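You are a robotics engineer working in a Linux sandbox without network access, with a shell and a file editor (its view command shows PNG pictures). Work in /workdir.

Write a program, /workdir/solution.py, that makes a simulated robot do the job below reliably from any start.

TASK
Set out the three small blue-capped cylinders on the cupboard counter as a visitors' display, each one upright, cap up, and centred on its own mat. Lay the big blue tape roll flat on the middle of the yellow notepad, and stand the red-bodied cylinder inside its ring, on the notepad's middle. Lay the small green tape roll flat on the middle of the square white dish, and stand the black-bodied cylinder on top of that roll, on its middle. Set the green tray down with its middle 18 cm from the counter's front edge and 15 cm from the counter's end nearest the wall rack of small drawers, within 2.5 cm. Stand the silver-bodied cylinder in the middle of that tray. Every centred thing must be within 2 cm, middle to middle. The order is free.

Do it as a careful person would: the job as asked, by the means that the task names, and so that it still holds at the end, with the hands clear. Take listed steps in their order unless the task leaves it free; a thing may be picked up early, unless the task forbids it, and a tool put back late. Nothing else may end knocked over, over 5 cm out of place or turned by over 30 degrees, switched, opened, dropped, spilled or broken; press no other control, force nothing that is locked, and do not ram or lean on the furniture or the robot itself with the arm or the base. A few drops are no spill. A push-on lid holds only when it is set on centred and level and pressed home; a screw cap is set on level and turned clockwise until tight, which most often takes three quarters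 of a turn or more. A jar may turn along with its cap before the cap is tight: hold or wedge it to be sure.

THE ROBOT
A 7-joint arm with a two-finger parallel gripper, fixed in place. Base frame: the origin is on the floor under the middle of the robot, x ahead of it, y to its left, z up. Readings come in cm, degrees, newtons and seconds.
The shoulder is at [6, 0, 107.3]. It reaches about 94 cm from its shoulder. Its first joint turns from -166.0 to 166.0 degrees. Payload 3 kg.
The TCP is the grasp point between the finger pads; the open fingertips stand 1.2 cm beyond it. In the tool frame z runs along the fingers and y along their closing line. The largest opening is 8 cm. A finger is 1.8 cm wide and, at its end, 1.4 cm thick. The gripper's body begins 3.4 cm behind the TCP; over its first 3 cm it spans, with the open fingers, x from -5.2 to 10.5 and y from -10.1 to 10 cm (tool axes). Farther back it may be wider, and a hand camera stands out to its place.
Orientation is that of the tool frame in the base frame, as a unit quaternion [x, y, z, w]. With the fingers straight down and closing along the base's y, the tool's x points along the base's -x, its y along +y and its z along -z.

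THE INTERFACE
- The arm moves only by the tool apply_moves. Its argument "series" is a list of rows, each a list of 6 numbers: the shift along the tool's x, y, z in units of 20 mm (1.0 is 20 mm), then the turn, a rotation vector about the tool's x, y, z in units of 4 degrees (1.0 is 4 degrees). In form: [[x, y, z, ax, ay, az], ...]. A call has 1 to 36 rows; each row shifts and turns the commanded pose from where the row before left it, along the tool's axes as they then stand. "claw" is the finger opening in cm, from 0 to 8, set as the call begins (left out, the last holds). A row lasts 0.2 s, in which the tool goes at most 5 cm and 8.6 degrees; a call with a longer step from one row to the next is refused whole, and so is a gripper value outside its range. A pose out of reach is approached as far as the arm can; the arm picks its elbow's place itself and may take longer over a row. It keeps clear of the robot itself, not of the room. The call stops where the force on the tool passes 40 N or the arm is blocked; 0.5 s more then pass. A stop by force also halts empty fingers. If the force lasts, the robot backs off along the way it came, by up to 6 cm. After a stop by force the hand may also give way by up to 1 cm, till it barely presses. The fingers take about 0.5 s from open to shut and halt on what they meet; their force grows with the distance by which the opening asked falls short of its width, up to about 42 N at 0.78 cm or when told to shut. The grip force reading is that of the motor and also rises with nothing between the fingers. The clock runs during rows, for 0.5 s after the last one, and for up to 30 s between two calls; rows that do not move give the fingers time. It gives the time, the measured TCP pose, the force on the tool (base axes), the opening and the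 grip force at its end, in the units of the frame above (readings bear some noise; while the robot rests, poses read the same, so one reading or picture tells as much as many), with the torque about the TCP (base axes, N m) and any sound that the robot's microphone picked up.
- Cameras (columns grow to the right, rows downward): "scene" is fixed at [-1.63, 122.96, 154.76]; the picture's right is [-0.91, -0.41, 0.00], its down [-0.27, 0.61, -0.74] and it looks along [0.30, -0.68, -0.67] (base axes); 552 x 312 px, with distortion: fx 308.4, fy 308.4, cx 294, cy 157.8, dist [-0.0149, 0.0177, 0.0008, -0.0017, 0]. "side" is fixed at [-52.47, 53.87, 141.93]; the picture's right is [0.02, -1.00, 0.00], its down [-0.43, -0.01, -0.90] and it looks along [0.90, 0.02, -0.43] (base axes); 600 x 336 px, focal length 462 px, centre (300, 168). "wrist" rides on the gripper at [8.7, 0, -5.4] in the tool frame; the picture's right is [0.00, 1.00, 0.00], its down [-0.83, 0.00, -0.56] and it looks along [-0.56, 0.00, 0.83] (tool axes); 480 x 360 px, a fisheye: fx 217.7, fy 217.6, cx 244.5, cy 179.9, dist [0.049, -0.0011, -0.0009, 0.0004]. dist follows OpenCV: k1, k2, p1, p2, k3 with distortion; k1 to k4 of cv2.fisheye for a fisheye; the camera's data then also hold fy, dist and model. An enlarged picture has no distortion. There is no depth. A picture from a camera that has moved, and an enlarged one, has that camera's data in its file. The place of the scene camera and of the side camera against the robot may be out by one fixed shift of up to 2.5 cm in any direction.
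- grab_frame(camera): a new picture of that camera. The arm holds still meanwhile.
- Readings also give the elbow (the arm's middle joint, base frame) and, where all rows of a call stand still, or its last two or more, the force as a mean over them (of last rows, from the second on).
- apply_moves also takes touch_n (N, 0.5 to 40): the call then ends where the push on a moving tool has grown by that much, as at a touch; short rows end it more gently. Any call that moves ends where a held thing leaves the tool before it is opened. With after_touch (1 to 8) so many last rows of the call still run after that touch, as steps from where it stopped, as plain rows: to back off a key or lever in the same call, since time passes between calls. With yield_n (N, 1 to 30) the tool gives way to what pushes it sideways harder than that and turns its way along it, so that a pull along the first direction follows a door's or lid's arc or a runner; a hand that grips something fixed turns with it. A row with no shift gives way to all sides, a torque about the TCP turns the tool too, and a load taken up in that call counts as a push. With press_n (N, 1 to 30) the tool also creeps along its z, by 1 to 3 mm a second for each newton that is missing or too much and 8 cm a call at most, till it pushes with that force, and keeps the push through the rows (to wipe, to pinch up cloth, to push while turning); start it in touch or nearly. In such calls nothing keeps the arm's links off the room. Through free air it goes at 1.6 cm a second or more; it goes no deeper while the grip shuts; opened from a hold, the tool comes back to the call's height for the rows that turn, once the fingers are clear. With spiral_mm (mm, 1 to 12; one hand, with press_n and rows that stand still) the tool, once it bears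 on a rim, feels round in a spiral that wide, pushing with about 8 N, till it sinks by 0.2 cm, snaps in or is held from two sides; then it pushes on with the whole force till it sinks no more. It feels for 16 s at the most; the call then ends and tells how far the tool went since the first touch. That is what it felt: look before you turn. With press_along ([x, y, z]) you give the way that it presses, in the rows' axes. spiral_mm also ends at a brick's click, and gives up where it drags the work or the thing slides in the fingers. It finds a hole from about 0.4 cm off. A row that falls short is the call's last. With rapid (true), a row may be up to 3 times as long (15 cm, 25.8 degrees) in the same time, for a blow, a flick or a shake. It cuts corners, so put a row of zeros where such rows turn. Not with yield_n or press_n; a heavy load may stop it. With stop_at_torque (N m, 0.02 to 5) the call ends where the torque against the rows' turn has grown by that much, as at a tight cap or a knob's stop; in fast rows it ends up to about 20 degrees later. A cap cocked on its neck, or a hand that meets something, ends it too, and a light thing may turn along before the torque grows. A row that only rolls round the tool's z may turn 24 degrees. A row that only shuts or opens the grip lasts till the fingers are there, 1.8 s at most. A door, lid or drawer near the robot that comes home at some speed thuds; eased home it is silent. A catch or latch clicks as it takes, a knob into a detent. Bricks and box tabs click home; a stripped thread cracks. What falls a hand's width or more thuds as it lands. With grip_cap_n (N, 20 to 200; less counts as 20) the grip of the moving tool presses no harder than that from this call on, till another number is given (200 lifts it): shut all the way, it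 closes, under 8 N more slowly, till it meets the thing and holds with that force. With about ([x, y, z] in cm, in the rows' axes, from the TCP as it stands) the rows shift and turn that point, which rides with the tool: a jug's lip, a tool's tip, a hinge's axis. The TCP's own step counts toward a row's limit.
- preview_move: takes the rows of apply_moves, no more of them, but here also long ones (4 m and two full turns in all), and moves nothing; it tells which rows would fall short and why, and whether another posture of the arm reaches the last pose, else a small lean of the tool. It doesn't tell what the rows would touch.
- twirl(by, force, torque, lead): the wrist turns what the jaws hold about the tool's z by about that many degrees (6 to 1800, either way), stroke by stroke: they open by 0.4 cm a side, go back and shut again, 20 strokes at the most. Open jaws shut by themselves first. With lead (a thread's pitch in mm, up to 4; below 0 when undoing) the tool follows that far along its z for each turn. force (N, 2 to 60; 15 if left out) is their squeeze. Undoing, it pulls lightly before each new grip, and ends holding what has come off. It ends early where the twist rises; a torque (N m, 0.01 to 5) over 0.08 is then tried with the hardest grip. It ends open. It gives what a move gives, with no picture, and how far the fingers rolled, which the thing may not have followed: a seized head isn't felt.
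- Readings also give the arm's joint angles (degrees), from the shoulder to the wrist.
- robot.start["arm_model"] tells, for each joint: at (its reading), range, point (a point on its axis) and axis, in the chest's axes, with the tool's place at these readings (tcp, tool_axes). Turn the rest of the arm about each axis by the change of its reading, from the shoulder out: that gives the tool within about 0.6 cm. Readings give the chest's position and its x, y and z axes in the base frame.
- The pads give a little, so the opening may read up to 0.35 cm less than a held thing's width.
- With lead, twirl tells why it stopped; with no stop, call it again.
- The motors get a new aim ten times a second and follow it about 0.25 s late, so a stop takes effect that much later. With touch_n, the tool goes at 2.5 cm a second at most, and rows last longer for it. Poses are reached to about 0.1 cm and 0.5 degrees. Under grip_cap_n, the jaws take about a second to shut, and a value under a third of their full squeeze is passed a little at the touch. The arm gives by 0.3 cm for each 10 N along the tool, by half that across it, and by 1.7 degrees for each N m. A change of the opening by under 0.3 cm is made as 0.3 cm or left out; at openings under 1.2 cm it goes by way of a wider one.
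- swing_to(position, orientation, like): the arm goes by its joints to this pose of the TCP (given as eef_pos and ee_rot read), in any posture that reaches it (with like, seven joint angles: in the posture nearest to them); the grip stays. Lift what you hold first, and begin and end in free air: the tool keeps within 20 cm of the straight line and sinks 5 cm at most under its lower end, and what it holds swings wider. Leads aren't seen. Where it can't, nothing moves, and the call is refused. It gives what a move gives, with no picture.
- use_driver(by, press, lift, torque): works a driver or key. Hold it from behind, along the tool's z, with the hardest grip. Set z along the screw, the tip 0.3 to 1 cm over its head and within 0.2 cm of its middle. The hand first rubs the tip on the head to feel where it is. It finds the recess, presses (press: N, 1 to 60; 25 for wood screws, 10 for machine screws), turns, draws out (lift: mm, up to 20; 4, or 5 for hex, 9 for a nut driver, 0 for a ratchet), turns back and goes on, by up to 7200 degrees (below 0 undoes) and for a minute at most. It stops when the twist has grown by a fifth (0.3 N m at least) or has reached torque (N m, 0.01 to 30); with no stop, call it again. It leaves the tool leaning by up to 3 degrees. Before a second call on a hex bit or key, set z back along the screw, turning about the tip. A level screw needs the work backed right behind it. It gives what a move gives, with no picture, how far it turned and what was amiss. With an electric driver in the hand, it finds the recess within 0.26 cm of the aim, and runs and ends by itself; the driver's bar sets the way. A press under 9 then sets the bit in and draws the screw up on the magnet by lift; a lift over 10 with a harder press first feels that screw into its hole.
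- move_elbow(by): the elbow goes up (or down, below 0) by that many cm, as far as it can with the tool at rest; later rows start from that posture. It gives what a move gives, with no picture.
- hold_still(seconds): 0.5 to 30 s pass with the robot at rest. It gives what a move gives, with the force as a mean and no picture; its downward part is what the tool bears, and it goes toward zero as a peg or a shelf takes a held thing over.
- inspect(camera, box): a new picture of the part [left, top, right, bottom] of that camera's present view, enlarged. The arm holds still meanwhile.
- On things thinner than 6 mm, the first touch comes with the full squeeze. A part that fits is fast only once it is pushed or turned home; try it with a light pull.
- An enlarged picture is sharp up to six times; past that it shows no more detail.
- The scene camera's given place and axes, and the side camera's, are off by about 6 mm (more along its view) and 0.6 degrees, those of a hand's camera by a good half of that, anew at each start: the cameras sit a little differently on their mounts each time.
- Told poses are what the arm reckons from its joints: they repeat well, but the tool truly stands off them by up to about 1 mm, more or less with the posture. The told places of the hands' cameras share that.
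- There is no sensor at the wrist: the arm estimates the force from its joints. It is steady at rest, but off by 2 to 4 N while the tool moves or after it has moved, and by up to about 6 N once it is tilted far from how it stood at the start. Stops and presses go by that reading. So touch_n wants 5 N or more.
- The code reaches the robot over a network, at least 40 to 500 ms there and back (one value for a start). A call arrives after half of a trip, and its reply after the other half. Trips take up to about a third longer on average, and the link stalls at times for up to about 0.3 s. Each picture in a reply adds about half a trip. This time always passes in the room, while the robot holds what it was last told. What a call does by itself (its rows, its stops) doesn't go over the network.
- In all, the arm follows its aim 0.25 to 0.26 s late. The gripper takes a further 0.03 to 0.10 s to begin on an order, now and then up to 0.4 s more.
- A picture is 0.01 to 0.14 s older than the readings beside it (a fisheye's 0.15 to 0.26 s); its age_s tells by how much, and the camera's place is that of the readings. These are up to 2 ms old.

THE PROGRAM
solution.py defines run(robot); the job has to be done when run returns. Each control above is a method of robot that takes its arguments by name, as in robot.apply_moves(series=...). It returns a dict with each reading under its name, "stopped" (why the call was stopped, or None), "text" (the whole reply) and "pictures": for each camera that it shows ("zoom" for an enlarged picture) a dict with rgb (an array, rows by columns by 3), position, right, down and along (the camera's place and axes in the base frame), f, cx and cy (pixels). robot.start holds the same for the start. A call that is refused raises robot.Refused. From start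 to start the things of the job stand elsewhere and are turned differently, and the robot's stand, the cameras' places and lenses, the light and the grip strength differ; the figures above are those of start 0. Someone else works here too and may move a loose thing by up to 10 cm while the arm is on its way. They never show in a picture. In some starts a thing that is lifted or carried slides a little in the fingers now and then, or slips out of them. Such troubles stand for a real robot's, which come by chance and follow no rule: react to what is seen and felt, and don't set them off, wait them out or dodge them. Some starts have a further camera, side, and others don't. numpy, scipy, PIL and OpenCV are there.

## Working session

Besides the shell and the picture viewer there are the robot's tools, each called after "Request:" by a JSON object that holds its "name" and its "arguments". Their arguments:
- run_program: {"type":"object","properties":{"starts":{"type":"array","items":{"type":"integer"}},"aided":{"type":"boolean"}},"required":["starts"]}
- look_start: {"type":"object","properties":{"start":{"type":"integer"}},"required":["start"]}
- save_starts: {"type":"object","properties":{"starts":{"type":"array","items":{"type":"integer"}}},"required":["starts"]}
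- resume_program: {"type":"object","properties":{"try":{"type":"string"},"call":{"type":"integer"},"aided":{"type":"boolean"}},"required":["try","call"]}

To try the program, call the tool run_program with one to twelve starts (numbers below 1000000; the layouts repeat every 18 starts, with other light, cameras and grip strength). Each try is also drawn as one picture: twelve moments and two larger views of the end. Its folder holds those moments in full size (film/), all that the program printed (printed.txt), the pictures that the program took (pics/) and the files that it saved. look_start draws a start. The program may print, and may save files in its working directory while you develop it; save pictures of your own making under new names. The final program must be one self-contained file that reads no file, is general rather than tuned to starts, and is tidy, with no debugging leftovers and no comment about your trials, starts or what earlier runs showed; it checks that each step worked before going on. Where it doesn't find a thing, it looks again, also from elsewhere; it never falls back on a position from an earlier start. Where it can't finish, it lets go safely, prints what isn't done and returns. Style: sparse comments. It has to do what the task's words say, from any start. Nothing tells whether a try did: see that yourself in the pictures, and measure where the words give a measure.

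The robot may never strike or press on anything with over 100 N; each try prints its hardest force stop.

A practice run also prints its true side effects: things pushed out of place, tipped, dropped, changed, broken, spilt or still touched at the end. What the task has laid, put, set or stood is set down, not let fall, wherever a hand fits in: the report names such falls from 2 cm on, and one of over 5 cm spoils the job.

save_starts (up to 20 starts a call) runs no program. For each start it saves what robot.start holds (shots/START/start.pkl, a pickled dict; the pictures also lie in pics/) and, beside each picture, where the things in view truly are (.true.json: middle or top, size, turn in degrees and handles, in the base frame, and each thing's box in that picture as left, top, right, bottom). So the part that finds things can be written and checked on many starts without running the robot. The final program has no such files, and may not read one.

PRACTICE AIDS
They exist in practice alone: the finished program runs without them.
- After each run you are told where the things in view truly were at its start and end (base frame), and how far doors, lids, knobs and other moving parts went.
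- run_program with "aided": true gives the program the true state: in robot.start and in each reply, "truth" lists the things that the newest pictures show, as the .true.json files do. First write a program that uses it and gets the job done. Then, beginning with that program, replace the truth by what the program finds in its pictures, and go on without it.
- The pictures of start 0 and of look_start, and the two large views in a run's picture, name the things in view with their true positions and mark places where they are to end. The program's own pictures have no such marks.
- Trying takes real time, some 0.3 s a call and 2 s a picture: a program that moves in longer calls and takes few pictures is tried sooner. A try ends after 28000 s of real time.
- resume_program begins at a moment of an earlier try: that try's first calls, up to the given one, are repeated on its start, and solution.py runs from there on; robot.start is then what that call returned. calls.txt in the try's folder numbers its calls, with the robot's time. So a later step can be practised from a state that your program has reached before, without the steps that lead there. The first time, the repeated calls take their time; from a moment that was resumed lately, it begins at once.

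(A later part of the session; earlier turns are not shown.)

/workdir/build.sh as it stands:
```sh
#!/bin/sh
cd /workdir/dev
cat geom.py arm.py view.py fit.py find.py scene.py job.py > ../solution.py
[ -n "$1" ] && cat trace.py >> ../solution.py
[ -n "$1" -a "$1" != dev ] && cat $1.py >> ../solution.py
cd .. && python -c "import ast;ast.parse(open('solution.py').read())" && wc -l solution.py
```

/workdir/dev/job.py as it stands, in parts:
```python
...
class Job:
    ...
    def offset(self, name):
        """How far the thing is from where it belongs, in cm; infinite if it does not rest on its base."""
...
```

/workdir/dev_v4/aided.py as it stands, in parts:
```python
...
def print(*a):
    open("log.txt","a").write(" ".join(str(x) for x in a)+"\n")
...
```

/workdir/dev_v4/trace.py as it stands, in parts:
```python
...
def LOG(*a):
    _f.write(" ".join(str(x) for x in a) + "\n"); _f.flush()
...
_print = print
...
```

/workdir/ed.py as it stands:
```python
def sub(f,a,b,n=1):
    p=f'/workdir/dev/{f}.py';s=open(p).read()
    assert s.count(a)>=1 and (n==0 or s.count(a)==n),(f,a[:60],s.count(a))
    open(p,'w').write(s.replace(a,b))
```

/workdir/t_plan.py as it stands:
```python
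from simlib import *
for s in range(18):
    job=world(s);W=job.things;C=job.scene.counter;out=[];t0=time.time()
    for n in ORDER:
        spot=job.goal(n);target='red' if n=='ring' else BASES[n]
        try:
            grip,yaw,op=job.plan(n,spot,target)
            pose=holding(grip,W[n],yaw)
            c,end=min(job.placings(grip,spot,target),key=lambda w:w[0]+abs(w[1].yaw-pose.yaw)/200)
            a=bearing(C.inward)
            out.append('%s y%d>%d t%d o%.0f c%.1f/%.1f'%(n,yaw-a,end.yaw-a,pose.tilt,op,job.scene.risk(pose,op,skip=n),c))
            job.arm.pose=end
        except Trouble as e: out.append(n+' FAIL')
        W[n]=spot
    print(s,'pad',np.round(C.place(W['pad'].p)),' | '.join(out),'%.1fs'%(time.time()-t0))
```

```bash
cd /workdir && cat > /tmp/tidy2.py <<'EOF'
from ed import sub
sub('job', '''        return self.offset(name) < dict(ring=1.7, tray=1.6, red=0.7 if self.offset("ring") > 1.7 else 1.5).get(name, 1.3)
''', '''        # Until the ring is round it, the red cylinder has to leave the ring some play.
        limits = dict(ring=1.7, tray=1.6, red=0.7 if self.offset("ring") > 1.7 else 1.5)
        return self.offset(name) < limits.get(name, 1.3)
''')
sub('job', '''                break
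            except Trouble as trouble:
                print(f"Looking again''', '''                break
            except Exception as trouble:
                print(f"Looking again''')
sub('job', '''            except Trouble as trouble:
                print(f"Trying again''', '''            except Exception as trouble:
                print(f"Trying again''')
sub('job', '''            except Trouble as trouble:
                print(f"Could not put it aside''', '''            except Exception as trouble:
                print(f"Could not put it aside''')
sub('job', '''        except Trouble as trouble:
            print(f"Could not draw back''', '''        except Exception as trouble:
            print(f"Could not draw back''')
sub('trace', '''    LOG("PRINT", *a); _print(*a)
''', '''    LOG("PRINT", *a); _print(*a)
    import sys
    if sys.exc_info()[0] not in (None, Trouble):
        LOG("BUG", traceback.format_exc()); _print("BUG")
''')
EOF
python /tmp/tidy2.py && ./build.sh && python lint.py && ./build.sh dev && cat summ.py && timeout 500 python t_plan.py 2>&1 | tail -22
```

```text
1677 solution.py
attrs never read set()
long []
1744 solution.py
import sys,re,glob
for d in sorted(sum((glob.glob(a) for a in sys.argv[1:]),[])):
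    out=[];look=-1;t=None
    for l in open(d+'/log.txt'):
        l=l.rstrip()
        m=re.match(r'  look (\d+) t (\S+)',l)
        if m: look,t=int(m[1]),m[2];continue
        if l.startswith('SURVEY'):
            m=re.search(r'SURVEY z (\S+) .*corner \[(.*?)\] ang (\S+) L (\S+) D (\S+) rack \[(.*?)\]',l);out.append('S z%s L%s D%s'%(m[1],m[4],m[5]))
        elif l.startswith('PLACED'): out.append('%s=%s'%(l.split()[1],l.split()[3]))
        elif l.startswith('PRINT') and 'set out' not in l: out.append('@%d<%s>'%(look,l[6:].replace('Trying again: ','')[:60]))
        elif 'LOSE' in l: out.append('@%d LOSE %s'%(look,l.split()[1]))
        elif 'load False' in l: out.append('@%d load?'%look)
        elif 'lower False' in l: out.append('@%d lower?'%look)
        elif l.startswith('INSPECT'): out.append('I')
        elif l.startswith('CPU') or l.startswith('Trace'): out.append(l)
        elif l.startswith('       swing'): out.append('sw')
        elif l.startswith('    fit') and '->' in l:
            m=re.search(r'fit (\w+) \[(.*?)\] -> \[(.*?)\] shown (\S+) agree (\S+) spread (\S+)',l)
            a,b=[list(map(float,m[k].split())) for k in (2,3)];dd=((a[0]-b[0])**2+(a[1]-b[1])**2)**.5
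            if look>7 and dd>1.2 and float(m[5])>=.7 and float(m[6])<.35: out.append('@%d %s moved %.1f'%(look,m[1],dd))
    print(d.split('/')[-1],'looks',look,'t',t,'|',' '.join(out))
0 pad [47. 41.] roll y-26>-26 t0 o8 c0.4/1.8 | tray y90>90 t0 o3 c1.0/1.0 | silver y95>92 t0 o6 c0.3/0.4 | red y15>190 t35 o6 c0.5/1.4 | ring y220>190 t30 o4 c1.9/2.4 | black y86>78 t0 o6 c0.3/0.3 1.0s
1 pad [47. 41.] roll y-23>-19 t0 o8 c0.4/1.8 | tray y90>90 t0 o3 c1.0/1.0 | silver y89>96 t0 o6 c0.3/0.4 | red y22>194 t35 o6 c0.5/1.8 | ring y51>194 t30 o4 c0.8/1.9 | black y122>115 t0 o6 c0.3/0.3 1.1s
2 pad [45. 44.] roll y-18>-11 t0 o8 c0.4/1.8 | tray y90>90 t0 o3 c1.0/1.1 | silver y92>95 t0 o6 c0.3/0.4 | red y24>197 t30 o6 c0.4/1.2 | ring y215>197 t15 o4 c0.7/2.7 | black y65>63 t0 o6 c0.3/0.3 1.0s
3 pad [45. 44.] roll y0>-1 t0 o8 c0.4/1.8 | tray y90>89 t0 o3 c1.0/1.0 | silver y93>100 t0 o6 c0.3/0.4 | red y13>190 t30 o6 c0.4/1.0 | ring y204>190 t15 o4 c0.7/1.4 | black y55>43 t0 o6 c0.3/0.3 1.0s
4 pad [46. 42.] roll y7>9 t0 o8 c1.3/1.8 | tray y90>89 t0 o3 c1.0/1.0 | silver y85>91 t0 o6 c0.3/0.4 | red y18>192 t30 o6 c0.4/1.4 | ring y226>192 t24 o4 c1.4/1.7 | black y59>54 t0 o6 c0.3/0.3 1.1s
5 pad [47. 41.] roll y-24>-24 t0 o8 c0.4/1.8 | tray y90>90 t0 o3 c1.0/1.0 | silver y86>82 t0 o6 c0.3/0.4 | red y35>193 t35 o6 c1.0/1.7 | ring y223>193 t30 o4 c1.7/2.4 | black y195>200 t0 o6 c0.3/0.4 1.1s
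6 pad [47. 41.] roll y4>5 t0 o8 c0.8/1.8 | tray y90>89 t0 o3 c1.0/1.6 | silver y95>96 t0 o6 c0.3/0.4 | red y26>181 t35 o6 c0.5/2.7 | ring y53>196 t30 o4 c0.8/2.2 | black y67>65 t0 o6 c0.3/0.3 1.3s
7 pad [47. 41.] roll y-28>-20 t0 o8 c0.4/1.8 | tray y90>90 t0 o3 c1.0/1.0 | silver y89>96 t0 o6 c0.3/0.4 | red y22>194 t35 o6 c0.5/1.8 | ring y229>194 t30 o4 c2.1/1.9 | black y107>99 t0 o6 c0.3/0.3 1.1s
8 pad [46. 43.] roll y-31>-22 t0 o8 c0.4/1.8 | tray y90>90 t0 o3 c1.0/1.0 | silver y86>82 t0 o6 c0.3/0.4 | red y20>195 t30 o6 c0.4/1.7 | ring y223>195 t24 o4 c1.0/2.2 | black y90>82 t0 o6 c0.3/0.3 1.0s
9 pad [39. 41.] roll y0>0 t0 o8 c0.4/1.8 | tray y90>89 t0 o3 c1.0/1.2 | silver y88>89 t0 o6 c0.6/0.4 | red y185>179 t15 o6 c0.5/0.6 | ring y186>194 t0 o4 c0.3/1.0 | black y107>59 t0 o6 c0.3/0.3 0.8s
10 pad [47. 41.] roll y-18>-22 t0 o8 c0.4/1.8 | tray y90>90 t0 o3 c1.0/1.0 | silver y86>82 t0 o6 c0.3/0.4 | red y35>193 t35 o6 c1.0/1.7 | ring y223>193 t30 o4 c1.7/2.4 | black y75>67 t0 o6 c0.3/0.3 1.1s
11 pad [42. 40.] roll y-20>-18 t0 o8 c0.4/1.8 | tray y90>90 t0 o3 c1.0/1.0 | silver y86>82 t0 o6 c0.3/0.4 | red y185>178 t15 o6 c0.5/1.3 | ring y205>178 t15 o4 c0.7/1.5 | black y60>56 t0 o6 c0.3/0.3 0.9s
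12 pad [44. 43.] roll y-15>-15 t0 o8 c0.5/1.8 | tray y90>90 t0 o3 c1.0/1.0 | silver y86>89 t0 o6 c0.4/0.4 | red y19>193 t24 o6 c0.4/1.0 | ring y211>193 t15 o4 c0.7/1.5 | black y61>59 t0 o6 c0.3/0.3 1.0s
13 pad [47. 41.] roll y21>31 t0 o8 c0.4/1.8 | tray y90>90 t0 o3 c1.0/1.0 | silver y83>75 t0 o6 c0.3/0.4 | red y17>190 t35 o6 c0.5/1.7 | ring y45>190 t30 o4 c0.8/2.1 | black y135>136 t0 o6 c0.3/0.4 1.1s
14 pad [47. 41.] roll y-1>-6 t0 o8 c0.4/1.8 | tray y90>89 t0 o3 c1.0/1.0 | silver y85>91 t0 o6 c0.3/0.4 | red y18>191 t35 o6 c0.5/2.0 | ring y46>191 t30 o4 c0.8/2.1 | black y59>53 t0 o6 c0.3/0.3 1.1s
15 pad [47. 41.] roll y-17>-18 t0 o8 c0.4/1.8 | tray y90>90 t0 o3 c1.0/1.0 | silver y94>87 t0 o6 c0.3/0.4 | red y27>182 t35 o6 c0.5/1.9 | ring y229>197 t30 o4 c1.7/1.8 | black y201>206 t0 o6 c0.3/0.3 1.0s
16 pad [47. 41.] roll y0>2 t0 o8 c0.9/1.8 | tray y90>89 t0 o3 c1.0/1.6 | silver y95>96 t0 o6 c0.3/0.4 | red y26>181 t35 o6 c0.5/2.7 | ring y58>196 t30 o4 c0.8/2.2 | black y82>77 t0 o6 c0.3/0.3 1.3s
17 pad [47. 41.] roll y-18>-22 t0 o8 c0.4/1.8 | tray y90>90 t0 o3 c1.0/1.0 | silver y86>82 t0 o6 c0.3/0.4 | red y35>193 t35 o6 c1.0/1.7 | ring y223>193 t30 o4 c1.7/2.4 | black y90>82 t0 o6 c0.3/0.3 1.1s
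```

Request:
{"name": "run_program", "arguments": {"starts": [330,331,332,333,334,335,336,337,338,339,340,341]}}

```text
start 330: the program ran to its end; ended at 346 s after 207 calls; force stops 0; side effects: none; picture: runs/025_start330/film.png
truly, at the start (base frame, cm): masking tape middle [40.4, 46.7, 90.7], turned 175.0 degrees; notepad middle [75.0, 20.0, 89.9], turned -90.0 degrees; finished large-bore cylinder middle [48.0, 21.0, 90.7], turned 180.0 degrees; insulating tape middle [39.9, -6.5, 90.4], turned -74.0 degrees; weighing dish top [33.8, 33.7, 89.8], turned 96.0 degrees; finished small-bore cylinder middle [48.0, 32.0, 90.7], turned 180.0 degrees; finished goods tray middle [65.1, -2.8, 90.2], turned -90.0 degrees; cupboard counter top [50.0, 25.0, 89.5], turned 180.0 degrees; finished large-bore cylinder middle [37.0, 22.0, 90.7], turned 180.0 degrees; finished goods tray top [65.1, -2.8, 89.8], turned -90.0 degrees; batch card middle [40.0, 10.0, 89.7], its own corners [[36.2, 16.3, 89.5], [36.2, 3.6, 89.5], [43.8, 3.6, 89.5], [43.8, 16.3, 89.5]], 100% lying open; cylinder cap middle [37.0, 22.0, 92.0], turned 180.0 degrees; cylinder cap middle [48.0, 21.0, 92.0], turned 180.0 degrees
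truly, at the end (base frame, cm): masking tape middle [74.9, 21.0, 91.5], turned 138.0 degrees; notepad middle [75.0, 20.0, 89.9], turned -90.0 degrees; finished large-bore cylinder middle [75.1, 20.0, 91.5], turned -25.0 degrees; insulating tape middle [33.8, 33.8, 90.7], turned -73.0 degrees; weighing dish top [33.9, 33.8, 89.8], turned 96.0 degrees; finished small-bore cylinder middle [33.7, 33.7, 92.9], turned 178.0 degrees; finished goods tray middle [46.6, -6.8, 90.2], turned -90.0 degrees; cupboard counter top [50.0, 25.0, 89.5], turned 180.0 degrees; finished large-bore cylinder middle [46.6, -7.1, 91.0], turned 180.0 degrees; finished goods tray top [46.6, -6.8, 89.8], turned -90.0 degrees; cylinder cap middle [46.6, -7.1, 92.3], turned 180.0 degrees; batch card middle [40.0, 10.0, 89.7], its own corners [[36.2, 16.3, 89.5], [36.2, 3.6, 89.5], [43.8, 3.6, 89.5], [43.8, 16.3, 89.5]], 100% lying open; bolts drawer middle [82.2, -0.7, 114.1], slid to 0.0 (shut 0.0, open 10.5); rework drawer middle [82.2, -10.1, 114.1], slid to 0.0 (shut 0.0, open 10.5); pistons drawer middle [82.2, 8.7, 114.1], slid to 0.0 (shut 0.0, open 10.5); springs drawer middle [82.2, 18.1, 114.1], slid to 0.0 (shut 0.0, open 10.5)
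truly, parts that move: bolts drawer slides from 0 (shut) to 105 (open) mm: 0 at the start, 0 to 0 on the way, 0 at the end; rework drawer slides from 0 (shut) to 105 (open) mm: 0 at the start, 0 to 0 on the way, 0 at the end; pistons drawer slides from 0 (shut) to 105 (open) mm: 0 at the start, 0 to 0 on the way, 0 at the end; springs drawer slides from 0 (shut) to 105 (open) mm: 0 at the start, 0 to 0 on the way, 0 at the end
The display is set out.

start 331: the program ran to its end; ended at 303 s after 198 calls; force stops 0; side effects: none; picture: runs/025_start331/film.png
truly, at the start (base frame, cm): masking tape middle [1.3, 59.5, 90.7], turned 130.0 degrees; notepad middle [45.9, 67.2, 89.9], turned -45.0 degrees; finished large-bore cylinder middle [26.2, 48.8, 90.7], turned -135.0 degrees; insulating tape middle [42.3, 37.9, 90.4], turned -116.0 degrees; weighing dish top [10.6, 46.7, 89.8], turned 113.0 degrees; finished small-bore cylinder middle [18.4, 56.6, 90.7], turned -135.0 degrees; finished goods tray middle [57.1, 42.0, 90.2], turned -45.0 degrees; cupboard counter top [24.7, 53.0, 89.5], turned -135.0 degrees; finished large-bore cylinder middle [17.7, 41.7, 90.7], turned -135.0 degrees; finished goods tray top [57.1, 42.0, 89.8], turned -45.0 degrees; cylinder cap middle [17.7, 41.7, 92.0], turned -135.0 degrees; weighing dish middle [10.6, 46.7, 90.0], turned 113.0 degrees; batch card middle [28.3, 35.4, 89.7], its own corners [[21.1, 37.2, 89.5], [30.1, 28.2, 89.5], [35.4, 33.6, 89.5], [26.5, 42.5, 89.5]], 100% lying open; cylinder cap middle [26.2, 48.8, 92.0], turned -135.0 degrees; cylinder cap middle [18.4, 56.6, 92.0], turned -135.0 degrees
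truly, at the end (base frame, cm): masking tape middle [44.8, 67.8, 91.5], turned 95.0 degrees; notepad middle [45.9, 67.2, 89.9], turned -45.0 degrees; finished large-bore cylinder middle [45.7, 67.3, 91.5], turned 37.0 degrees; insulating tape middle [10.5, 46.8, 90.7], turned -123.0 degrees; weighing dish top [10.7, 46.8, 89.8], turned 113.0 degrees; finished small-bore cylinder middle [10.5, 46.8, 92.9], turned -143.0 degrees; finished goods tray middle [44.7, 28.1, 90.2], turned -45.0 degrees; cupboard counter top [24.7, 53.0, 89.5], turned -135.0 degrees; finished large-bore cylinder middle [44.9, 27.9, 91.0], turned -129.0 degrees; finished goods tray top [44.7, 28.1, 89.8], turned -45.0 degrees; cylinder cap middle [44.9, 27.9, 92.3], turned -129.0 degrees; large piston middle [44.9, 28.0, 91.3], turned 171.0 degrees; batch card middle [28.3, 35.4, 89.7], its own corners [[21.1, 37.2, 89.5], [30.1, 28.2, 89.5], [35.4, 33.6, 89.5], [26.5, 42.5, 89.5]], 100% lying open; cylinder cap middle [10.5, 46.8, 94.2], turned -143.0 degrees; weighing dish middle [10.7, 46.8, 90.0], turned 113.0 degrees; bolts drawer middle [65.6, 57.6, 114.1], slid to 0.0 (shut 0.0, open 10.5)
truly, parts that move: rework drawer slides from 0 (shut) to 105 (open) mm: 0 at the start, 0 to 0 on the way, 0 at the end; bolts drawer slides from 0 (shut) to 105 (open) mm: 0 at the start, 0 to 0 on the way, 0 at the end; pistons drawer slides from 0 (shut) to 105 (open) mm: 0 at the start, 0 to 0 on the way, 0 at the end; springs drawer slides from 0 (shut) to 105 (open) mm: 0 at the start, 0 to 0 on the way, 0 at the end
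The display is set out.

start 332: the program ran to its end; ended at 391 s after 248 calls; force stops 0; side effects: none; picture: runs/025_start332/film.png
truly, at the start (base frame, cm): masking tape middle [7.8, 63.8, 90.7], turned -42.0 degrees; notepad middle [46.9, 71.4, 89.9], turned 142.0 degrees; finished large-bore cylinder middle [29.7, 52.3, 90.7], turned -135.0 degrees; insulating tape middle [47.8, 40.0, 90.4], turned 153.0 degrees; weighing dish top [13.0, 50.3, 89.8], turned 16.0 degrees; finished small-bore cylinder middle [21.9, 60.1, 90.7], turned -135.0 degrees; finished goods tray middle [59.2, 46.9, 90.2], turned -45.0 degrees; cupboard counter top [28.3, 56.6, 89.5], turned -135.0 degrees; finished large-bore cylinder middle [21.2, 45.3, 90.7], turned -135.0 degrees; finished goods tray top [59.2, 46.9, 89.8], turned -45.0 degrees; cylinder cap middle [21.2, 45.3, 92.0], turned -135.0 degrees; cylinder cap middle [21.9, 60.1, 92.0], turned -135.0 degrees; weighing dish middle [13.0, 50.3, 90.0], turned 16.0 degrees; cylinder cap middle [29.7, 52.3, 92.0], turned -135.0 degrees; batch card middle [31.8, 38.9, 89.7], its own corners [[24.6, 40.7, 89.5], [33.6, 31.7, 89.5], [39.0, 37.1, 89.5], [30.0, 46.1, 89.5]], 100% lying open; sponge middle [-1.4, 76.4, 91.1]
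truly, at the end (base frame, cm): masking tape middle [46.0, 71.9, 91.5], turned -74.0 degrees; notepad middle [46.9, 71.4, 89.9], turned 142.0 degrees; finished large-bore cylinder middle [46.9, 71.4, 91.5], turned 40.0 degrees; insulating tape middle [13.0, 50.4, 90.7], turned 142.0 degrees; weighing dish top [13.0, 50.4, 89.8], turned 16.0 degrees; finished small-bore cylinder middle [13.1, 50.3, 92.9], turned -143.0 degrees; finished goods tray middle [48.1, 31.6, 90.2], turned -45.0 degrees; cupboard counter top [28.3, 56.6, 89.5], turned -135.0 degrees; finished large-bore cylinder middle [48.2, 31.4, 91.0], turned -139.0 degrees; finished goods tray top [48.1, 31.6, 89.8], turned -45.0 degrees; cylinder cap middle [48.2, 31.4, 92.3], turned -139.0 degrees; large piston middle [48.2, 31.4, 91.3], turned 161.0 degrees; batch card middle [31.8, 38.9, 89.7], its own corners [[24.6, 40.7, 89.5], [33.6, 31.7, 89.5], [39.0, 37.1, 89.5], [30.0, 46.1, 89.5]], 100% lying open; cylinder cap middle [13.1, 50.3, 94.2], turned -143.0 degrees; weighing dish middle [13.0, 50.4, 90.0], turned 16.0 degrees
truly, parts that move: bolts drawer slides from 0 (shut) to 105 (open) mm: 0 at the start, 0 to 0 on the way, 0 at the end; rework drawer slides from 0 (shut) to 105 (open) mm: 0 at the start, 0 to 0 on the way, 0 at the end; pistons drawer slides from 0 (shut) to 105 (open) mm: 0 at the start, 0 to 0 on the way, 0 at the end; springs drawer slides from 0 (shut) to 105 (open) mm: 0 at the start, 0 to 0 on the way, 0 at the end
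Trying again: the green tray slipped out of the fingers.
Trying again: the blue tape roll slipped out of the fingers.
Trying again: the blue tape roll slipped out of the fingers.
The display is set out.

start 333: the program ran to its end; ended at 311 s after 199 calls; force stops 0; side effects: none; picture: runs/025_start333/film.png
truly, at the start (base frame, cm): masking tape middle [36.6, 39.1, 90.7], turned 78.0 degrees; notepad middle [66.7, 15.2, 89.9], turned -88.0 degrees; finished large-bore cylinder middle [48.0, 16.0, 90.7], turned 180.0 degrees; insulating tape middle [52.1, -16.0, 90.4], turned 121.0 degrees; weighing dish top [32.6, 26.1, 89.8], turned -73.0 degrees; finished small-bore cylinder middle [48.0, 27.0, 90.7], turned 180.0 degrees; finished goods tray middle [68.6, -10.2, 90.2], turned -90.0 degrees; cupboard counter top [50.0, 20.0, 89.5], turned 180.0 degrees; finished large-bore cylinder middle [37.0, 17.0, 90.7], turned 180.0 degrees; finished goods tray top [68.6, -10.2, 89.8], turned -90.0 degrees; pistons drawer middle [82.2, 3.7, 114.1], slid to 0.0 (shut 0.0, open 10.5); bolts drawer middle [82.2, -5.7, 114.1], slid to 0.0 (shut 0.0, open 10.5); cylinder cap middle [48.0, 16.0, 92.0], turned 180.0 degrees; springs drawer middle [82.2, 13.1, 114.1], slid to 0.0 (shut 0.0, open 10.5); large piston middle [48.0, 16.0, 91.0], turned 180.0 degrees; batch card middle [40.0, 5.0, 89.7], its own corners [[36.2, 11.3, 89.5], [36.2, -1.4, 89.5], [43.8, -1.4, 89.5], [43.8, 11.3, 89.5]], 100% lying open
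truly, at the end (base frame, cm): masking tape middle [65.9, 15.0, 91.5], turned 84.0 degrees; notepad middle [66.7, 15.2, 89.9], turned -88.0 degrees; finished large-bore cylinder middle [66.9, 15.1, 91.5], turned 158.0 degrees; insulating tape middle [32.8, 26.3, 90.7], turned 125.0 degrees; weighing dish top [32.7, 26.2, 89.8], turned -73.0 degrees; finished small-bore cylinder middle [32.6, 26.3, 92.9], turned 177.0 degrees; finished goods tray middle [46.4, -11.7, 90.2], turned -90.0 degrees; cupboard counter top [50.0, 20.0, 89.5], turned 180.0 degrees; finished large-bore cylinder middle [46.3, -11.8, 91.0], turned -180.0 degrees; finished goods tray top [46.4, -11.7, 89.8], turned -90.0 degrees; cylinder cap middle [46.3, -11.8, 92.3], turned -180.0 degrees; batch card middle [40.0, 5.0, 89.7], its own corners [[36.2, 11.3, 89.5], [36.2, -1.4, 89.5], [43.8, -1.4, 89.5], [43.8, 11.3, 89.5]], 100% lying open; bolts drawer middle [82.2, -5.7, 114.1], slid to 0.0 (shut 0.0, open 10.5); rework drawer middle [82.2, -15.1, 114.1], slid to 0.0 (shut 0.0, open 10.5); cylinder cap middle [66.9, 15.1, 92.8], turned 159.0 degrees; pistons drawer middle [82.2, 3.7, 114.1], slid to 0.0 (shut 0.0, open 10.5)
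truly, parts that move: pistons drawer slides from 0 (shut) to 105 (open) mm: 0 at the start, 0 to 0 on the way, 0 at the end; bolts drawer slides from 0 (shut) to 105 (open) mm: 0 at the start, 0 to 0 on the way, 0 at the end; springs drawer slides from 0 (shut) to 105 (open) mm: 0 at the start, 0 to 0 on the way, 0 at the end; rework drawer slides from 0 (shut) to 105 (open) mm: 0 at the start, 0 to 0 on the way, 0 at the end
The display is set out.

start 334: the program ran to its end; ended at 304 s after 194 calls; force stops 0; side effects: none; picture: runs/025_start334/film.png
truly, at the start (base frame, cm): masking tape middle [7.8, 65.8, 90.7], turned -135.0 degrees; notepad middle [49.5, 70.7, 89.9], turned -45.0 degrees; finished large-bore cylinder middle [29.7, 52.3, 90.7], turned -135.0 degrees; insulating tape middle [37.7, 47.3, 90.4], turned 53.0 degrees; weighing dish top [12.3, 49.6, 89.8], turned -169.0 degrees; finished small-bore cylinder middle [21.9, 60.1, 90.7], turned -135.0 degrees; finished goods tray middle [63.0, 49.4, 90.2], turned -45.0 degrees; cupboard counter top [28.3, 56.6, 89.5], turned -135.0 degrees; finished large-bore cylinder middle [21.2, 45.3, 90.7], turned -135.0 degrees; finished goods tray top [63.0, 49.4, 89.8], turned -45.0 degrees; batch card middle [31.8, 38.9, 89.7], its own corners [[24.7, 40.7, 89.5], [33.6, 31.7, 89.5], [39.0, 37.1, 89.5], [30.0, 46.1, 89.5]], 100% lying open; cylinder cap middle [29.7, 52.3, 92.0], turned -135.0 degrees; cylinder cap middle [21.2, 45.3, 92.0], turned -135.0 degrees; large piston middle [29.7, 52.3, 91.0], turned -135.0 degrees; large piston middle [21.2, 45.3, 91.0], turned 165.0 degrees; cylinder cap middle [21.9, 60.1, 92.0], turned -135.0 degrees
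truly, at the end (base frame, cm): masking tape middle [48.6, 71.3, 91.5], turned -165.0 degrees; notepad middle [49.5, 70.7, 89.9], turned -45.0 degrees; finished large-bore cylinder middle [49.4, 70.7, 91.5], turned 47.0 degrees; insulating tape middle [12.3, 49.7, 90.7], turned 50.0 degrees; weighing dish top [12.3, 49.7, 89.8], turned -169.0 degrees; finished small-bore cylinder middle [12.4, 49.8, 92.9], turned -142.0 degrees; finished goods tray middle [48.1, 31.6, 90.2], turned -45.0 degrees; cupboard counter top [28.3, 56.6, 89.5], turned -135.0 degrees; finished large-bore cylinder middle [48.2, 31.4, 91.0], turned -139.0 degrees; finished goods tray top [48.1, 31.6, 89.8], turned -45.0 degrees; cylinder cap middle [48.2, 31.4, 92.3], turned -139.0 degrees; large piston middle [48.2, 31.4, 91.3], turned 161.0 degrees; batch card middle [31.8, 38.9, 89.7], its own corners [[24.7, 40.7, 89.5], [33.6, 31.7, 89.5], [39.0, 37.1, 89.5], [30.0, 46.1, 89.5]], 100% lying open; cylinder cap middle [12.4, 49.8, 94.2], turned -142.0 degrees; weighing dish middle [12.3, 49.7, 90.0], turned -169.0 degrees
truly, parts that move: bolts drawer slides from 0 (shut) to 105 (open) mm: 0 at the start, 0 to 0 on the way, 0 at the end; rework drawer slides from 0 (shut) to 105 (open) mm: 0 at the start, 0 to 0 on the way, 0 at the end; pistons drawer slides from 0 (shut) to 105 (open) mm: 0 at the start, 0 to 0 on the way, 0 at the end; springs drawer slides from 0 (shut) to 105 (open) mm: 0 at the start, 0 to 0 on the way, 0 at the end
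The display is set out.

start 335: the program ran to its end; ended at 339 s after 197 calls; force stops 0; side effects: none; picture: runs/025_start335/film.png
truly, at the start (base frame, cm): masking tape middle [11.1, 66.5, 90.7], turned -137.0 degrees; notepad middle [46.3, 66.5, 89.9], turned 138.0 degrees; finished large-bore cylinder middle [29.7, 52.3, 90.7], turned -135.0 degrees; insulating tape middle [38.9, 26.7, 90.4], turned -124.0 degrees; weighing dish top [9.1, 50.7, 89.8], turned 145.0 degrees; finished small-bore cylinder middle [21.9, 60.1, 90.7], turned -135.0 degrees; finished goods tray middle [62.3, 50.0, 90.2], turned -45.0 degrees; cupboard counter top [28.3, 56.6, 89.5], turned -135.0 degrees; finished large-bore cylinder middle [21.2, 45.3, 90.7], turned -135.0 degrees; finished goods tray top [62.3, 50.0, 89.8], turned -45.0 degrees; weighing dish middle [9.1, 50.7, 90.0], turned 145.0 degrees; cylinder cap middle [21.2, 45.3, 92.0], turned -135.0 degrees; cylinder cap middle [21.9, 60.1, 92.0], turned -135.0 degrees; sponge middle [-1.4, 76.4, 91.1]; cylinder cap middle [29.7, 52.3, 92.0], turned -135.0 degrees; batch card middle [31.8, 38.9, 89.7], its own corners [[24.6, 40.7, 89.5], [33.6, 31.7, 89.5], [39.0, 37.1, 89.5], [30.0, 46.1, 89.5]], 100% lying open
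truly, at the end (base frame, cm): masking tape middle [47.3, 66.2, 91.5], turned -164.0 degrees; notepad middle [46.3, 66.5, 89.9], turned 138.0 degrees; finished large-bore cylinder middle [46.6, 66.8, 91.5], turned -143.0 degrees; insulating tape middle [9.1, 50.7, 90.7], turned -122.0 degrees; weighing dish top [9.1, 50.7, 89.8], turned 145.0 degrees; finished small-bore cylinder middle [9.1, 50.8, 92.9], turned -139.0 degrees; finished goods tray middle [48.0, 31.5, 90.2], turned -45.0 degrees; cupboard counter top [28.3, 56.6, 89.5], turned -135.0 degrees; finished large-bore cylinder middle [48.1, 31.4, 91.0], turned -139.0 degrees; finished goods tray top [48.0, 31.5, 89.8], turned -45.0 degrees; cylinder cap middle [48.1, 31.4, 92.3], turned -139.0 degrees; large piston middle [48.1, 31.4, 91.3], turned 161.0 degrees; batch card middle [31.8, 38.9, 89.7], its own corners [[24.6, 40.7, 89.5], [33.6, 31.7, 89.5], [39.0, 37.1, 89.5], [30.0, 46.1, 89.5]], 100% lying open; cylinder cap middle [9.1, 50.8, 94.2], turned -139.0 degrees
truly, parts that move: bolts drawer slides from 0 (shut) to 105 (open) mm: 0 at the start, 0 to 0 on the way, 0 at the end; rework drawer slides from 0 (shut) to 105 (open) mm: 0 at the start, 0 to 0 on the way, 0 at the end; pistons drawer slides from 0 (shut) to 105 (open) mm: 0 at the start, 0 to 0 on the way, 0 at the end; springs drawer slides from 0 (shut) to 105 (open) mm: 0 at the start, 0 to 0 on the way, 0 at the end
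The display is set out.

start 336: the program ran to its end; ended at 310 s after 200 calls; force stops 0; side effects: none; picture: runs/025_start336/film.png
truly, at the start (base frame, cm): masking tape middle [4.2, 55.2, 90.7], turned -135.0 degrees; notepad middle [42.4, 58.9, 89.9], turned 128.0 degrees; finished large-bore cylinder middle [26.2, 41.7, 90.7], turned -135.0 degrees; insulating tape middle [37.6, 17.8, 90.4], turned -74.0 degrees; weighing dish top [6.3, 40.8, 89.8], turned -145.0 degrees; finished small-bore cylinder middle [18.4, 49.5, 90.7], turned -135.0 degrees; finished goods tray middle [58.8, 39.4, 90.2], turned -45.0 degrees; cupboard counter top [24.7, 46.0, 89.5], turned -135.0 degrees; finished large-bore cylinder middle [17.7, 34.6, 90.7], turned -135.0 degrees; finished goods tray top [58.8, 39.4, 89.8], turned -45.0 degrees; weighing dish middle [6.3, 40.8, 90.0], turned -145.0 degrees; cylinder cap middle [18.4, 49.5, 92.0], turned -135.0 degrees; cylinder cap middle [17.7, 34.6, 92.0], turned -135.0 degrees; sponge middle [-4.9, 65.8, 91.1]; cylinder cap middle [26.2, 41.7, 92.0], turned -135.0 degrees; batch card middle [28.3, 28.3, 89.7], its own corners [[21.1, 30.1, 89.5], [30.1, 21.1, 89.5], [35.5, 26.5, 89.5], [26.5, 35.5, 89.5]], 100% lying open
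truly, at the end (base frame, cm): masking tape middle [41.6, 59.6, 91.5], turned -153.0 degrees; notepad middle [42.4, 58.9, 89.9], turned 128.0 degrees; finished large-bore cylinder middle [42.5, 59.0, 91.5], turned 39.0 degrees; insulating tape middle [6.4, 41.0, 90.7], turned -74.0 degrees; weighing dish top [6.3, 40.9, 89.8], turned -145.0 degrees; finished small-bore cylinder middle [6.3, 40.9, 92.9], turned -137.0 degrees; finished goods tray middle [44.9, 21.4, 90.2], turned -44.0 degrees; cupboard counter top [24.7, 46.0, 89.5], turned -135.0 degrees; finished large-bore cylinder middle [44.9, 21.4, 91.0], turned -133.0 degrees; finished goods tray top [44.9, 21.4, 89.8], turned -44.0 degrees; cylinder cap middle [44.9, 21.4, 92.3], turned -133.0 degrees; large piston middle [44.9, 21.4, 91.3], turned 167.0 degrees; batch card middle [28.3, 28.3, 89.7], its own corners [[21.1, 30.1, 89.5], [30.1, 21.1, 89.5], [35.5, 26.5, 89.5], [26.5, 35.5, 89.5]], 100% lying open; bolts drawer middle [65.7, 50.5, 114.1], slid to 0.0 (shut 0.0, open 10.5); rework drawer middle [72.3, 43.9, 114.1], slid to 0.0 (shut 0.0, open 10.5); pistons drawer middle [59.0, 57.2, 114.1], slid to 0.0 (shut 0.0, open 10.5)
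truly, parts that move: bolts drawer slides from 0 (shut) to 105 (open) mm: 0 at the start, 0 to 0 on the way, 0 at the end; rework drawer slides from 0 (shut) to 105 (open) mm: 0 at the start, 0 to 0 on the way, 0 at the end; pistons drawer slides from 0 (shut) to 105 (open) mm: 0 at the start, 0 to 0 on the way, 0 at the end; springs drawer slides from 0 (shut) to 105 (open) mm: 0 at the start, 0 to 0 on the way, 0 at the end
The display is set out.

start 337: the program ran to its end; ended at 354 s after 225 calls; force stops 0; side effects: none; picture: runs/025_start337/film.png
truly, at the start (base frame, cm): masking tape middle [5.7, 55.8, 90.7], turned -155.0 degrees; notepad middle [49.5, 63.6, 89.9], turned -45.0 degrees; finished large-bore cylinder middle [29.7, 45.3, 90.7], turned -135.0 degrees; insulating tape middle [38.7, 40.6, 90.4], turned 39.0 degrees; weighing dish top [16.5, 44.3, 89.8], turned 51.0 degrees; finished small-bore cylinder middle [21.9, 53.0, 90.7], turned -135.0 degrees; finished goods tray middle [62.4, 40.0, 90.2], turned -45.0 degrees; cupboard counter top [28.3, 49.5, 89.5], turned -135.0 degrees; finished large-bore cylinder middle [21.2, 38.2, 90.7], turned -135.0 degrees; finished goods tray top [62.4, 40.0, 89.8], turned -45.0 degrees; batch card middle [31.8, 31.8, 89.7], its own corners [[24.7, 33.6, 89.5], [33.6, 24.6, 89.5], [39.0, 30.0, 89.5], [30.0, 39.0, 89.5]], 100% lying open; rework drawer middle [75.8, 47.4, 114.1], slid to 0.0 (shut 0.0, open 10.5); cylinder cap middle [29.7, 45.3, 92.0], turned -135.0 degrees; cylinder cap middle [21.2, 38.2, 92.0], turned -135.0 degrees; bolts drawer middle [69.2, 54.1, 114.1], slid to 0.0 (shut 0.0, open 10.5); large piston middle [29.7, 45.3, 91.0], turned -135.0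 degrees
truly, at the end (base frame, cm): masking tape middle [48.9, 64.0, 91.5], turned -17.0 degrees; notepad middle [49.5, 63.6, 89.9], turned -45.0 degrees; finished large-bore cylinder middle [49.6, 63.5, 91.5], turned 38.0 degrees; insulating tape middle [16.6, 44.3, 90.7], turned 34.0 degrees; weighing dish top [16.6, 44.3, 89.8], turned 51.0 degrees; finished small-bore cylinder middle [16.7, 44.2, 92.9], turned -131.0 degrees; finished goods tray middle [48.3, 24.5, 90.2], turned -45.0 degrees; cupboard counter top [28.3, 49.5, 89.5], turned -135.0 degrees; finished large-bore cylinder middle [48.5, 24.3, 91.0], turned -128.0 degrees; finished goods tray top [48.3, 24.5, 89.8], turned -45.0 degrees; cylinder cap middle [48.5, 24.3, 92.3], turned -128.0 degrees; large piston middle [48.4, 24.3, 91.3], turned 172.0 degrees; batch card middle [31.8, 31.8, 89.7], its own corners [[24.7, 33.6, 89.5], [33.6, 24.6, 89.5], [39.0, 30.0, 89.5], [30.0, 39.0, 89.5]], 100% lying open; cylinder cap middle [16.7, 44.2, 94.2], turned -131.0 degrees; weighing dish middle [16.6, 44.3, 90.0], turned 51.0 degrees; bolts drawer middle [69.2, 54.1, 114.1], slid to 0.0 (shut 0.0, open 10.5)
truly, parts that move: rework drawer slides from 0 (shut) to 105 (open) mm: 0 at the start, 0 to 0 on the way, 0 at the end; bolts drawer slides from 0 (shut) to 105 (open) mm: 0 at the start, 0 to 0 on the way, 0 at the end; pistons drawer slides from 0 (shut) to 105 (open) mm: 0 at the start, 0 to 0 on the way, 0 at the end; springs drawer slides from 0 (shut) to 105 (open) mm: 0 at the start, 0 to 0 on the way, 0 at the end
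Trying again: the green tray slipped out of the fingers.
The display is set out.

start 338: the program ran to its end; ended at 327 s after 200 calls; force stops 0; side effects: none; picture: runs/025_start338/film.png
truly, at the start (base frame, cm): masking tape middle [44.6, 40.7, 90.7], turned 82.0 degrees; notepad middle [80.0, 15.0, 89.9], turned -90.0 degrees; finished large-bore cylinder middle [53.0, 16.0, 90.7], turned 180.0 degrees; insulating tape middle [44.6, -11.6, 90.4], turned 117.0 degrees; weighing dish top [37.1, 24.9, 89.8], turned -81.0 degrees; finished small-bore cylinder middle [53.0, 27.0, 90.7], turned -180.0 degrees; finished goods tray middle [74.6, -8.9, 90.2], turned -90.0 degrees; cupboard counter top [55.0, 20.0, 89.5], turned -180.0 degrees; finished large-bore cylinder middle [42.0, 17.0, 90.7], turned -180.0 degrees; finished goods tray top [74.6, -8.9, 89.8], turned -90.0 degrees; batch card middle [45.0, 5.0, 89.7], its own corners [[41.2, 11.3, 89.5], [41.2, -1.3, 89.5], [48.8, -1.3, 89.5], [48.8, 11.3, 89.5]], 100% lying open; cylinder cap middle [53.0, 16.0, 92.0], turned 180.0 degrees; cylinder cap middle [42.0, 17.0, 92.0], turned 180.0 degrees; large piston middle [42.0, 17.0, 91.0], turned 120.0 degrees; bolts drawer middle [87.2, -5.7, 114.1], slid to 0.0 (shut 0.0, open 10.5); rework drawer middle [87.2, -15.1, 114.1], slid to 0.0 (shut 0.0, open 10.5)
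truly, at the end (base frame, cm): masking tape middle [79.8, 16.0, 91.5], turned -133.0 degrees; notepad middle [80.0, 15.0, 89.9], turned -90.0 degrees; finished large-bore cylinder middle [80.0, 15.0, 91.5], turned -8.0 degrees; insulating tape middle [37.3, 25.1, 90.7], turned 112.0 degrees; weighing dish top [37.2, 25.0, 89.8], turned -82.0 degrees; finished small-bore cylinder middle [37.1, 24.9, 92.9], turned 179.0 degrees; finished goods tray middle [51.6, -11.6, 90.2], turned -89.0 degrees; cupboard counter top [55.0, 20.0, 89.5], turned -180.0 degrees; finished large-bore cylinder middle [51.5, -12.0, 91.0], turned -175.0 degrees; finished goods tray top [51.6, -11.6, 89.8], turned -89.0 degrees; cylinder cap middle [51.5, -12.0, 92.3], turned -175.0 degrees; large piston middle [51.6, -12.0, 91.3], turned 126.0 degrees; batch card middle [45.0, 5.0, 89.7], its own corners [[41.2, 11.3, 89.5], [41.2, -1.3, 89.5], [48.8, -1.3, 89.5], [48.8, 11.3, 89.5]], 100% lying open; cylinder cap middle [37.1, 24.9, 94.2], turned 179.0 degrees; weighing dish middle [37.2, 25.0, 90.0], turned -82.0 degrees; bolts drawer middle [87.2, -5.7, 114.1], slid to 0.0 (shut 0.0, open 10.5)
truly, parts that move: bolts drawer slides from 0 (shut) to 105 (open) mm: 0 at the start, 0 to 0 on the way, 0 at the end; rework drawer slides from 0 (shut) to 105 (open) mm: 0 at the start, 0 to 0 on the way, 0 at the end; pistons drawer slides from 0 (shut) to 105 (open) mm: 0 at the start, 0 to 0 on the way, 0 at the end; springs drawer slides from 0 (shut) to 105 (open) mm: 0 at the start, 0 to 0 on the way, 0 at the end
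The display is set out.

start 339: the program ran to its end; ended at 354 s after 195 calls; force stops 0; side effects: none; picture: runs/025_start339/film.png
truly, at the start (base frame, cm): masking tape middle [0.7, 65.8, 90.7], turned -135.0 degrees; notepad middle [42.4, 70.7, 89.9], turned -45.0 degrees; finished large-bore cylinder middle [22.6, 52.3, 90.7], turned -135.0 degrees; insulating tape middle [40.9, 32.0, 90.4], turned 102.0 degrees; weighing dish top [8.9, 54.0, 89.8], turned 150.0 degrees; finished small-bore cylinder middle [14.8, 60.1, 90.7], turned -135.0 degrees; finished goods tray middle [54.9, 49.9, 90.2], turned -45.0 degrees; cupboard counter top [21.2, 56.6, 89.5], turned -135.0 degrees; finished large-bore cylinder middle [14.1, 45.3, 90.7], turned -135.0 degrees; finished goods tray top [54.9, 49.9, 89.8], turned -45.0 degrees; batch card middle [24.7, 38.9, 89.7], its own corners [[17.6, 40.7, 89.5], [26.5, 31.7, 89.5], [31.9, 37.1, 89.5], [22.9, 46.1, 89.5]], 100% lying open; cylinder cap middle [22.6, 52.3, 92.0], turned -135.0 degrees; large piston middle [22.6, 52.3, 91.0], turned -135.0 degrees; cylinder cap middle [14.1, 45.3, 92.0], turned -135.0 degrees; bolts drawer middle [62.1, 61.1, 114.1], slid to 0.0 (shut 0.0, open 10.5); large piston middle [14.1, 45.3, 91.0], turned 165.0 degrees
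truly, at the end (base frame, cm): masking tape middle [41.5, 71.2, 91.5], turned -166.0 degrees; notepad middle [42.4, 70.7, 89.9], turned -45.0 degrees; finished large-bore cylinder middle [42.4, 70.7, 91.5], turned 35.0 degrees; insulating tape middle [8.8, 54.0, 90.7], turned 102.0 degrees; weighing dish top [8.9, 54.1, 89.8], turned 150.0 degrees; finished small-bore cylinder middle [8.9, 53.9, 92.9], turned -130.0 degrees; finished goods tray middle [41.2, 31.9, 90.2], turned -45.0 degrees; cupboard counter top [21.2, 56.6, 89.5], turned -135.0 degrees; finished large-bore cylinder middle [41.5, 31.7, 91.0], turned -128.0 degrees; finished goods tray top [41.2, 31.9, 89.8], turned -45.0 degrees; cylinder cap middle [41.5, 31.7, 92.3], turned -128.0 degrees; large piston middle [41.5, 31.7, 91.3], turned 172.0 degrees; batch card middle [24.7, 38.9, 89.7], its own corners [[17.6, 40.7, 89.5], [26.5, 31.7, 89.5], [31.9, 37.1, 89.5], [22.9, 46.1, 89.5]], 100% lying open; cylinder cap middle [8.9, 53.9, 94.2], turned -130.0 degrees; weighing dish middle [8.9, 54.1, 90.0], turned 150.0 degrees; bolts drawer middle [62.1, 61.1, 114.1], slid to 0.0 (shut 0.0, open 10.5)
truly, parts that move: bolts drawer slides from 0 (shut) to 105 (open) mm: 0 at the start, 0 to 0 on the way, 0 at the end; rework drawer slides from 0 (shut) to 105 (open) mm: 0 at the start, 0 to 0 on the way, 0 at the end; pistons drawer slides from 0 (shut) to 105 (open) mm: 0 at the start, 0 to 0 on the way, 0 at the end; springs drawer slides from 0 (shut) to 105 (open) mm: 0 at the start, 0 to 0 on the way, 0 at the end
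The display is set out.

start 340: the program ran to its end; ended at 367 s after 211 calls; force stops 0; side effects: none; picture: runs/025_start340/film.png
truly, at the start (base frame, cm): masking tape middle [33.4, 44.1, 90.7], turned 176.0 degrees; notepad middle [75.0, 20.0, 89.9], turned -90.0 degrees; finished large-bore cylinder middle [48.0, 21.0, 90.7], turned 180.0 degrees; insulating tape middle [39.5, -6.1, 90.4], turned 63.0 degrees; weighing dish top [34.7, 31.4, 89.8], turned -34.0 degrees; finished small-bore cylinder middle [48.0, 32.0, 90.7], turned 180.0 degrees; finished goods tray middle [68.2, -2.6, 90.2], turned -90.0 degrees; cupboard counter top [50.0, 25.0, 89.5], turned 180.0 degrees; finished large-bore cylinder middle [37.0, 22.0, 90.7], turned 180.0 degrees; finished goods tray top [68.2, -2.6, 89.8], turned -90.0 degrees; sponge middle [43.0, 60.0, 91.1]; weighing dish middle [34.7, 31.4, 90.0], turned -34.0 degrees; cylinder cap middle [48.0, 32.0, 92.0], turned 180.0 degrees; cylinder cap middle [37.0, 22.0, 92.0], turned 180.0 degrees
truly, at the end (base frame, cm): masking tape middle [74.8, 21.1, 91.5], turned -46.0 degrees; notepad middle [75.0, 20.0, 89.9], turned -90.0 degrees; finished large-bore cylinder middle [75.0, 20.1, 91.5], turned -25.0 degrees; insulating tape middle [34.8, 31.4, 90.7], turned 61.0 degrees; weighing dish top [34.9, 31.5, 89.8], turned -34.0 degrees; finished small-bore cylinder middle [34.8, 31.4, 92.9], turned 175.0 degrees; finished goods tray middle [46.6, -6.7, 90.2], turned -90.0 degrees; cupboard counter top [50.0, 25.0, 89.5], turned 180.0 degrees; finished large-bore cylinder middle [46.5, -7.1, 91.0], turned -180.0 degrees; finished goods tray top [46.6, -6.7, 89.8], turned -90.0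 degrees; cylinder cap middle [46.5, -7.1, 92.3], turned -180.0 degrees; large piston middle [46.5, -7.1, 91.3], turned 120.0 degrees; batch card middle [40.0, 10.0, 89.7], its own corners [[36.2, 16.3, 89.5], [36.2, 3.6, 89.5], [43.8, 3.6, 89.5], [43.8, 16.3, 89.5]], 100% lying open; bolts drawer middle [82.2, -0.7, 114.1], slid to 0.0 (shut 0.0, open 10.5); rework drawer middle [82.2, -10.1, 114.1], slid to 0.0 (shut 0.0, open 10.5); pistons drawer middle [82.2, 8.7, 114.1], slid to 0.0 (shut 0.0, open 10.5)
truly, parts that move: bolts drawer slides from 0 (shut) to 105 (open) mm: 0 at the start, 0 to 0 on the way, 0 at the end; rework drawer slides from 0 (shut) to 105 (open) mm: 0 at the start, 0 to 0 on the way, 0 at the end; pistons drawer slides from 0 (shut) to 105 (open) mm: 0 at the start, 0 to 0 on the way, 0 at the end; springs drawer slides from 0 (shut) to 105 (open) mm: 0 at the start, 0 to 0 on the way, 0 at the end
The display is set out.

start 341: the program ran to its end; ended at 312 s after 198 calls; force stops 0; side effects: none; picture: runs/025_start341/film.png
truly, at the start (base frame, cm): masking tape middle [7.8, 65.8, 90.7], turned -135.0 degrees; notepad middle [49.5, 70.7, 89.9], turned -45.0 degrees; finished large-bore cylinder middle [29.7, 52.3, 90.7], turned -135.0 degrees; insulating tape middle [40.4, 30.3, 90.4], turned 19.0 degrees; weighing dish top [12.4, 51.1, 89.8], turned 91.0 degrees; finished small-bore cylinder middle [21.9, 60.1, 90.7], turned -135.0 degrees; finished goods tray middle [59.0, 48.9, 90.2], turned -45.0 degrees; cupboard counter top [28.3, 56.6, 89.5], turned -135.0 degrees; finished large-bore cylinder middle [21.2, 45.3, 90.7], turned -135.0 degrees; finished goods tray top [59.0, 48.9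, 89.8], turned -45.0 degrees; batch card middle [31.8, 38.9, 89.7], its own corners [[24.6, 40.7, 89.5], [33.6, 31.7, 89.5], [39.0, 37.1, 89.5], [30.0, 46.1, 89.5]], 100% lying open; cylinder cap middle [21.2, 45.3, 92.0], turned -135.0 degrees; large piston middle [21.2, 45.3, 91.0], turned 165.0 degrees; cylinder cap middle [29.7, 52.3, 92.0], turned -135.0 degrees; cylinder cap middle [21.9, 60.1, 92.0], turned -135.0 degrees; weighing dish middle [12.4, 51.1, 90.0], turned 91.0 degrees
truly, at the end (base frame, cm): masking tape middle [48.6, 71.4, 91.5], turned -164.0 degrees; notepad middle [49.5, 70.7, 89.9], turned -45.0 degrees; finished large-bore cylinder middle [49.5, 70.8, 91.5], turned 22.0 degrees; insulating tape middle [12.2, 51.2, 90.7], turned 16.0 degrees; weighing dish top [12.4, 51.2, 89.8], turned 91.0 degrees; finished small-bore cylinder middle [12.3, 51.1, 92.9], turned -142.0 degrees; finished goods tray middle [48.1, 31.6, 90.2], turned -45.0 degrees; cupboard counter top [28.3, 56.6, 89.5], turned -135.0 degrees; finished large-bore cylinder middle [48.2, 31.3, 91.0], turned -140.0 degrees; finished goods tray top [48.1, 31.6, 89.8], turned -45.0 degrees; cylinder cap middle [48.2, 31.3, 92.3], turned -140.0 degrees; large piston middle [48.2, 31.3, 91.3], turned 161.0 degrees; batch card middle [31.8, 38.9, 89.7], its own corners [[24.6, 40.7, 89.5], [33.6, 31.7, 89.5], [39.0, 37.1, 89.5], [30.0, 46.1, 89.5]], 100% lying open; cylinder cap middle [12.3, 51.1, 94.2], turned -142.0 degrees; weighing dish middle [12.4, 51.2, 90.0], turned 91.0 degrees
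truly, parts that move: bolts drawer slides from 0 (shut) to 105 (open) mm: 0 at the start, 0 to 0 on the way, 0 at the end; rework drawer slides from 0 (shut) to 105 (open) mm: 0 at the start, 0 to 0 on the way, 0 at the end; pistons drawer slides from 0 (shut) to 105 (open) mm: 0 at the start, 0 to 0 on the way, 0 at the end; springs drawer slides from 0 (shut) to 105 (open) mm: 0 at the start, 0 to 0 on the way, 0 at the end
The display is set out.
```

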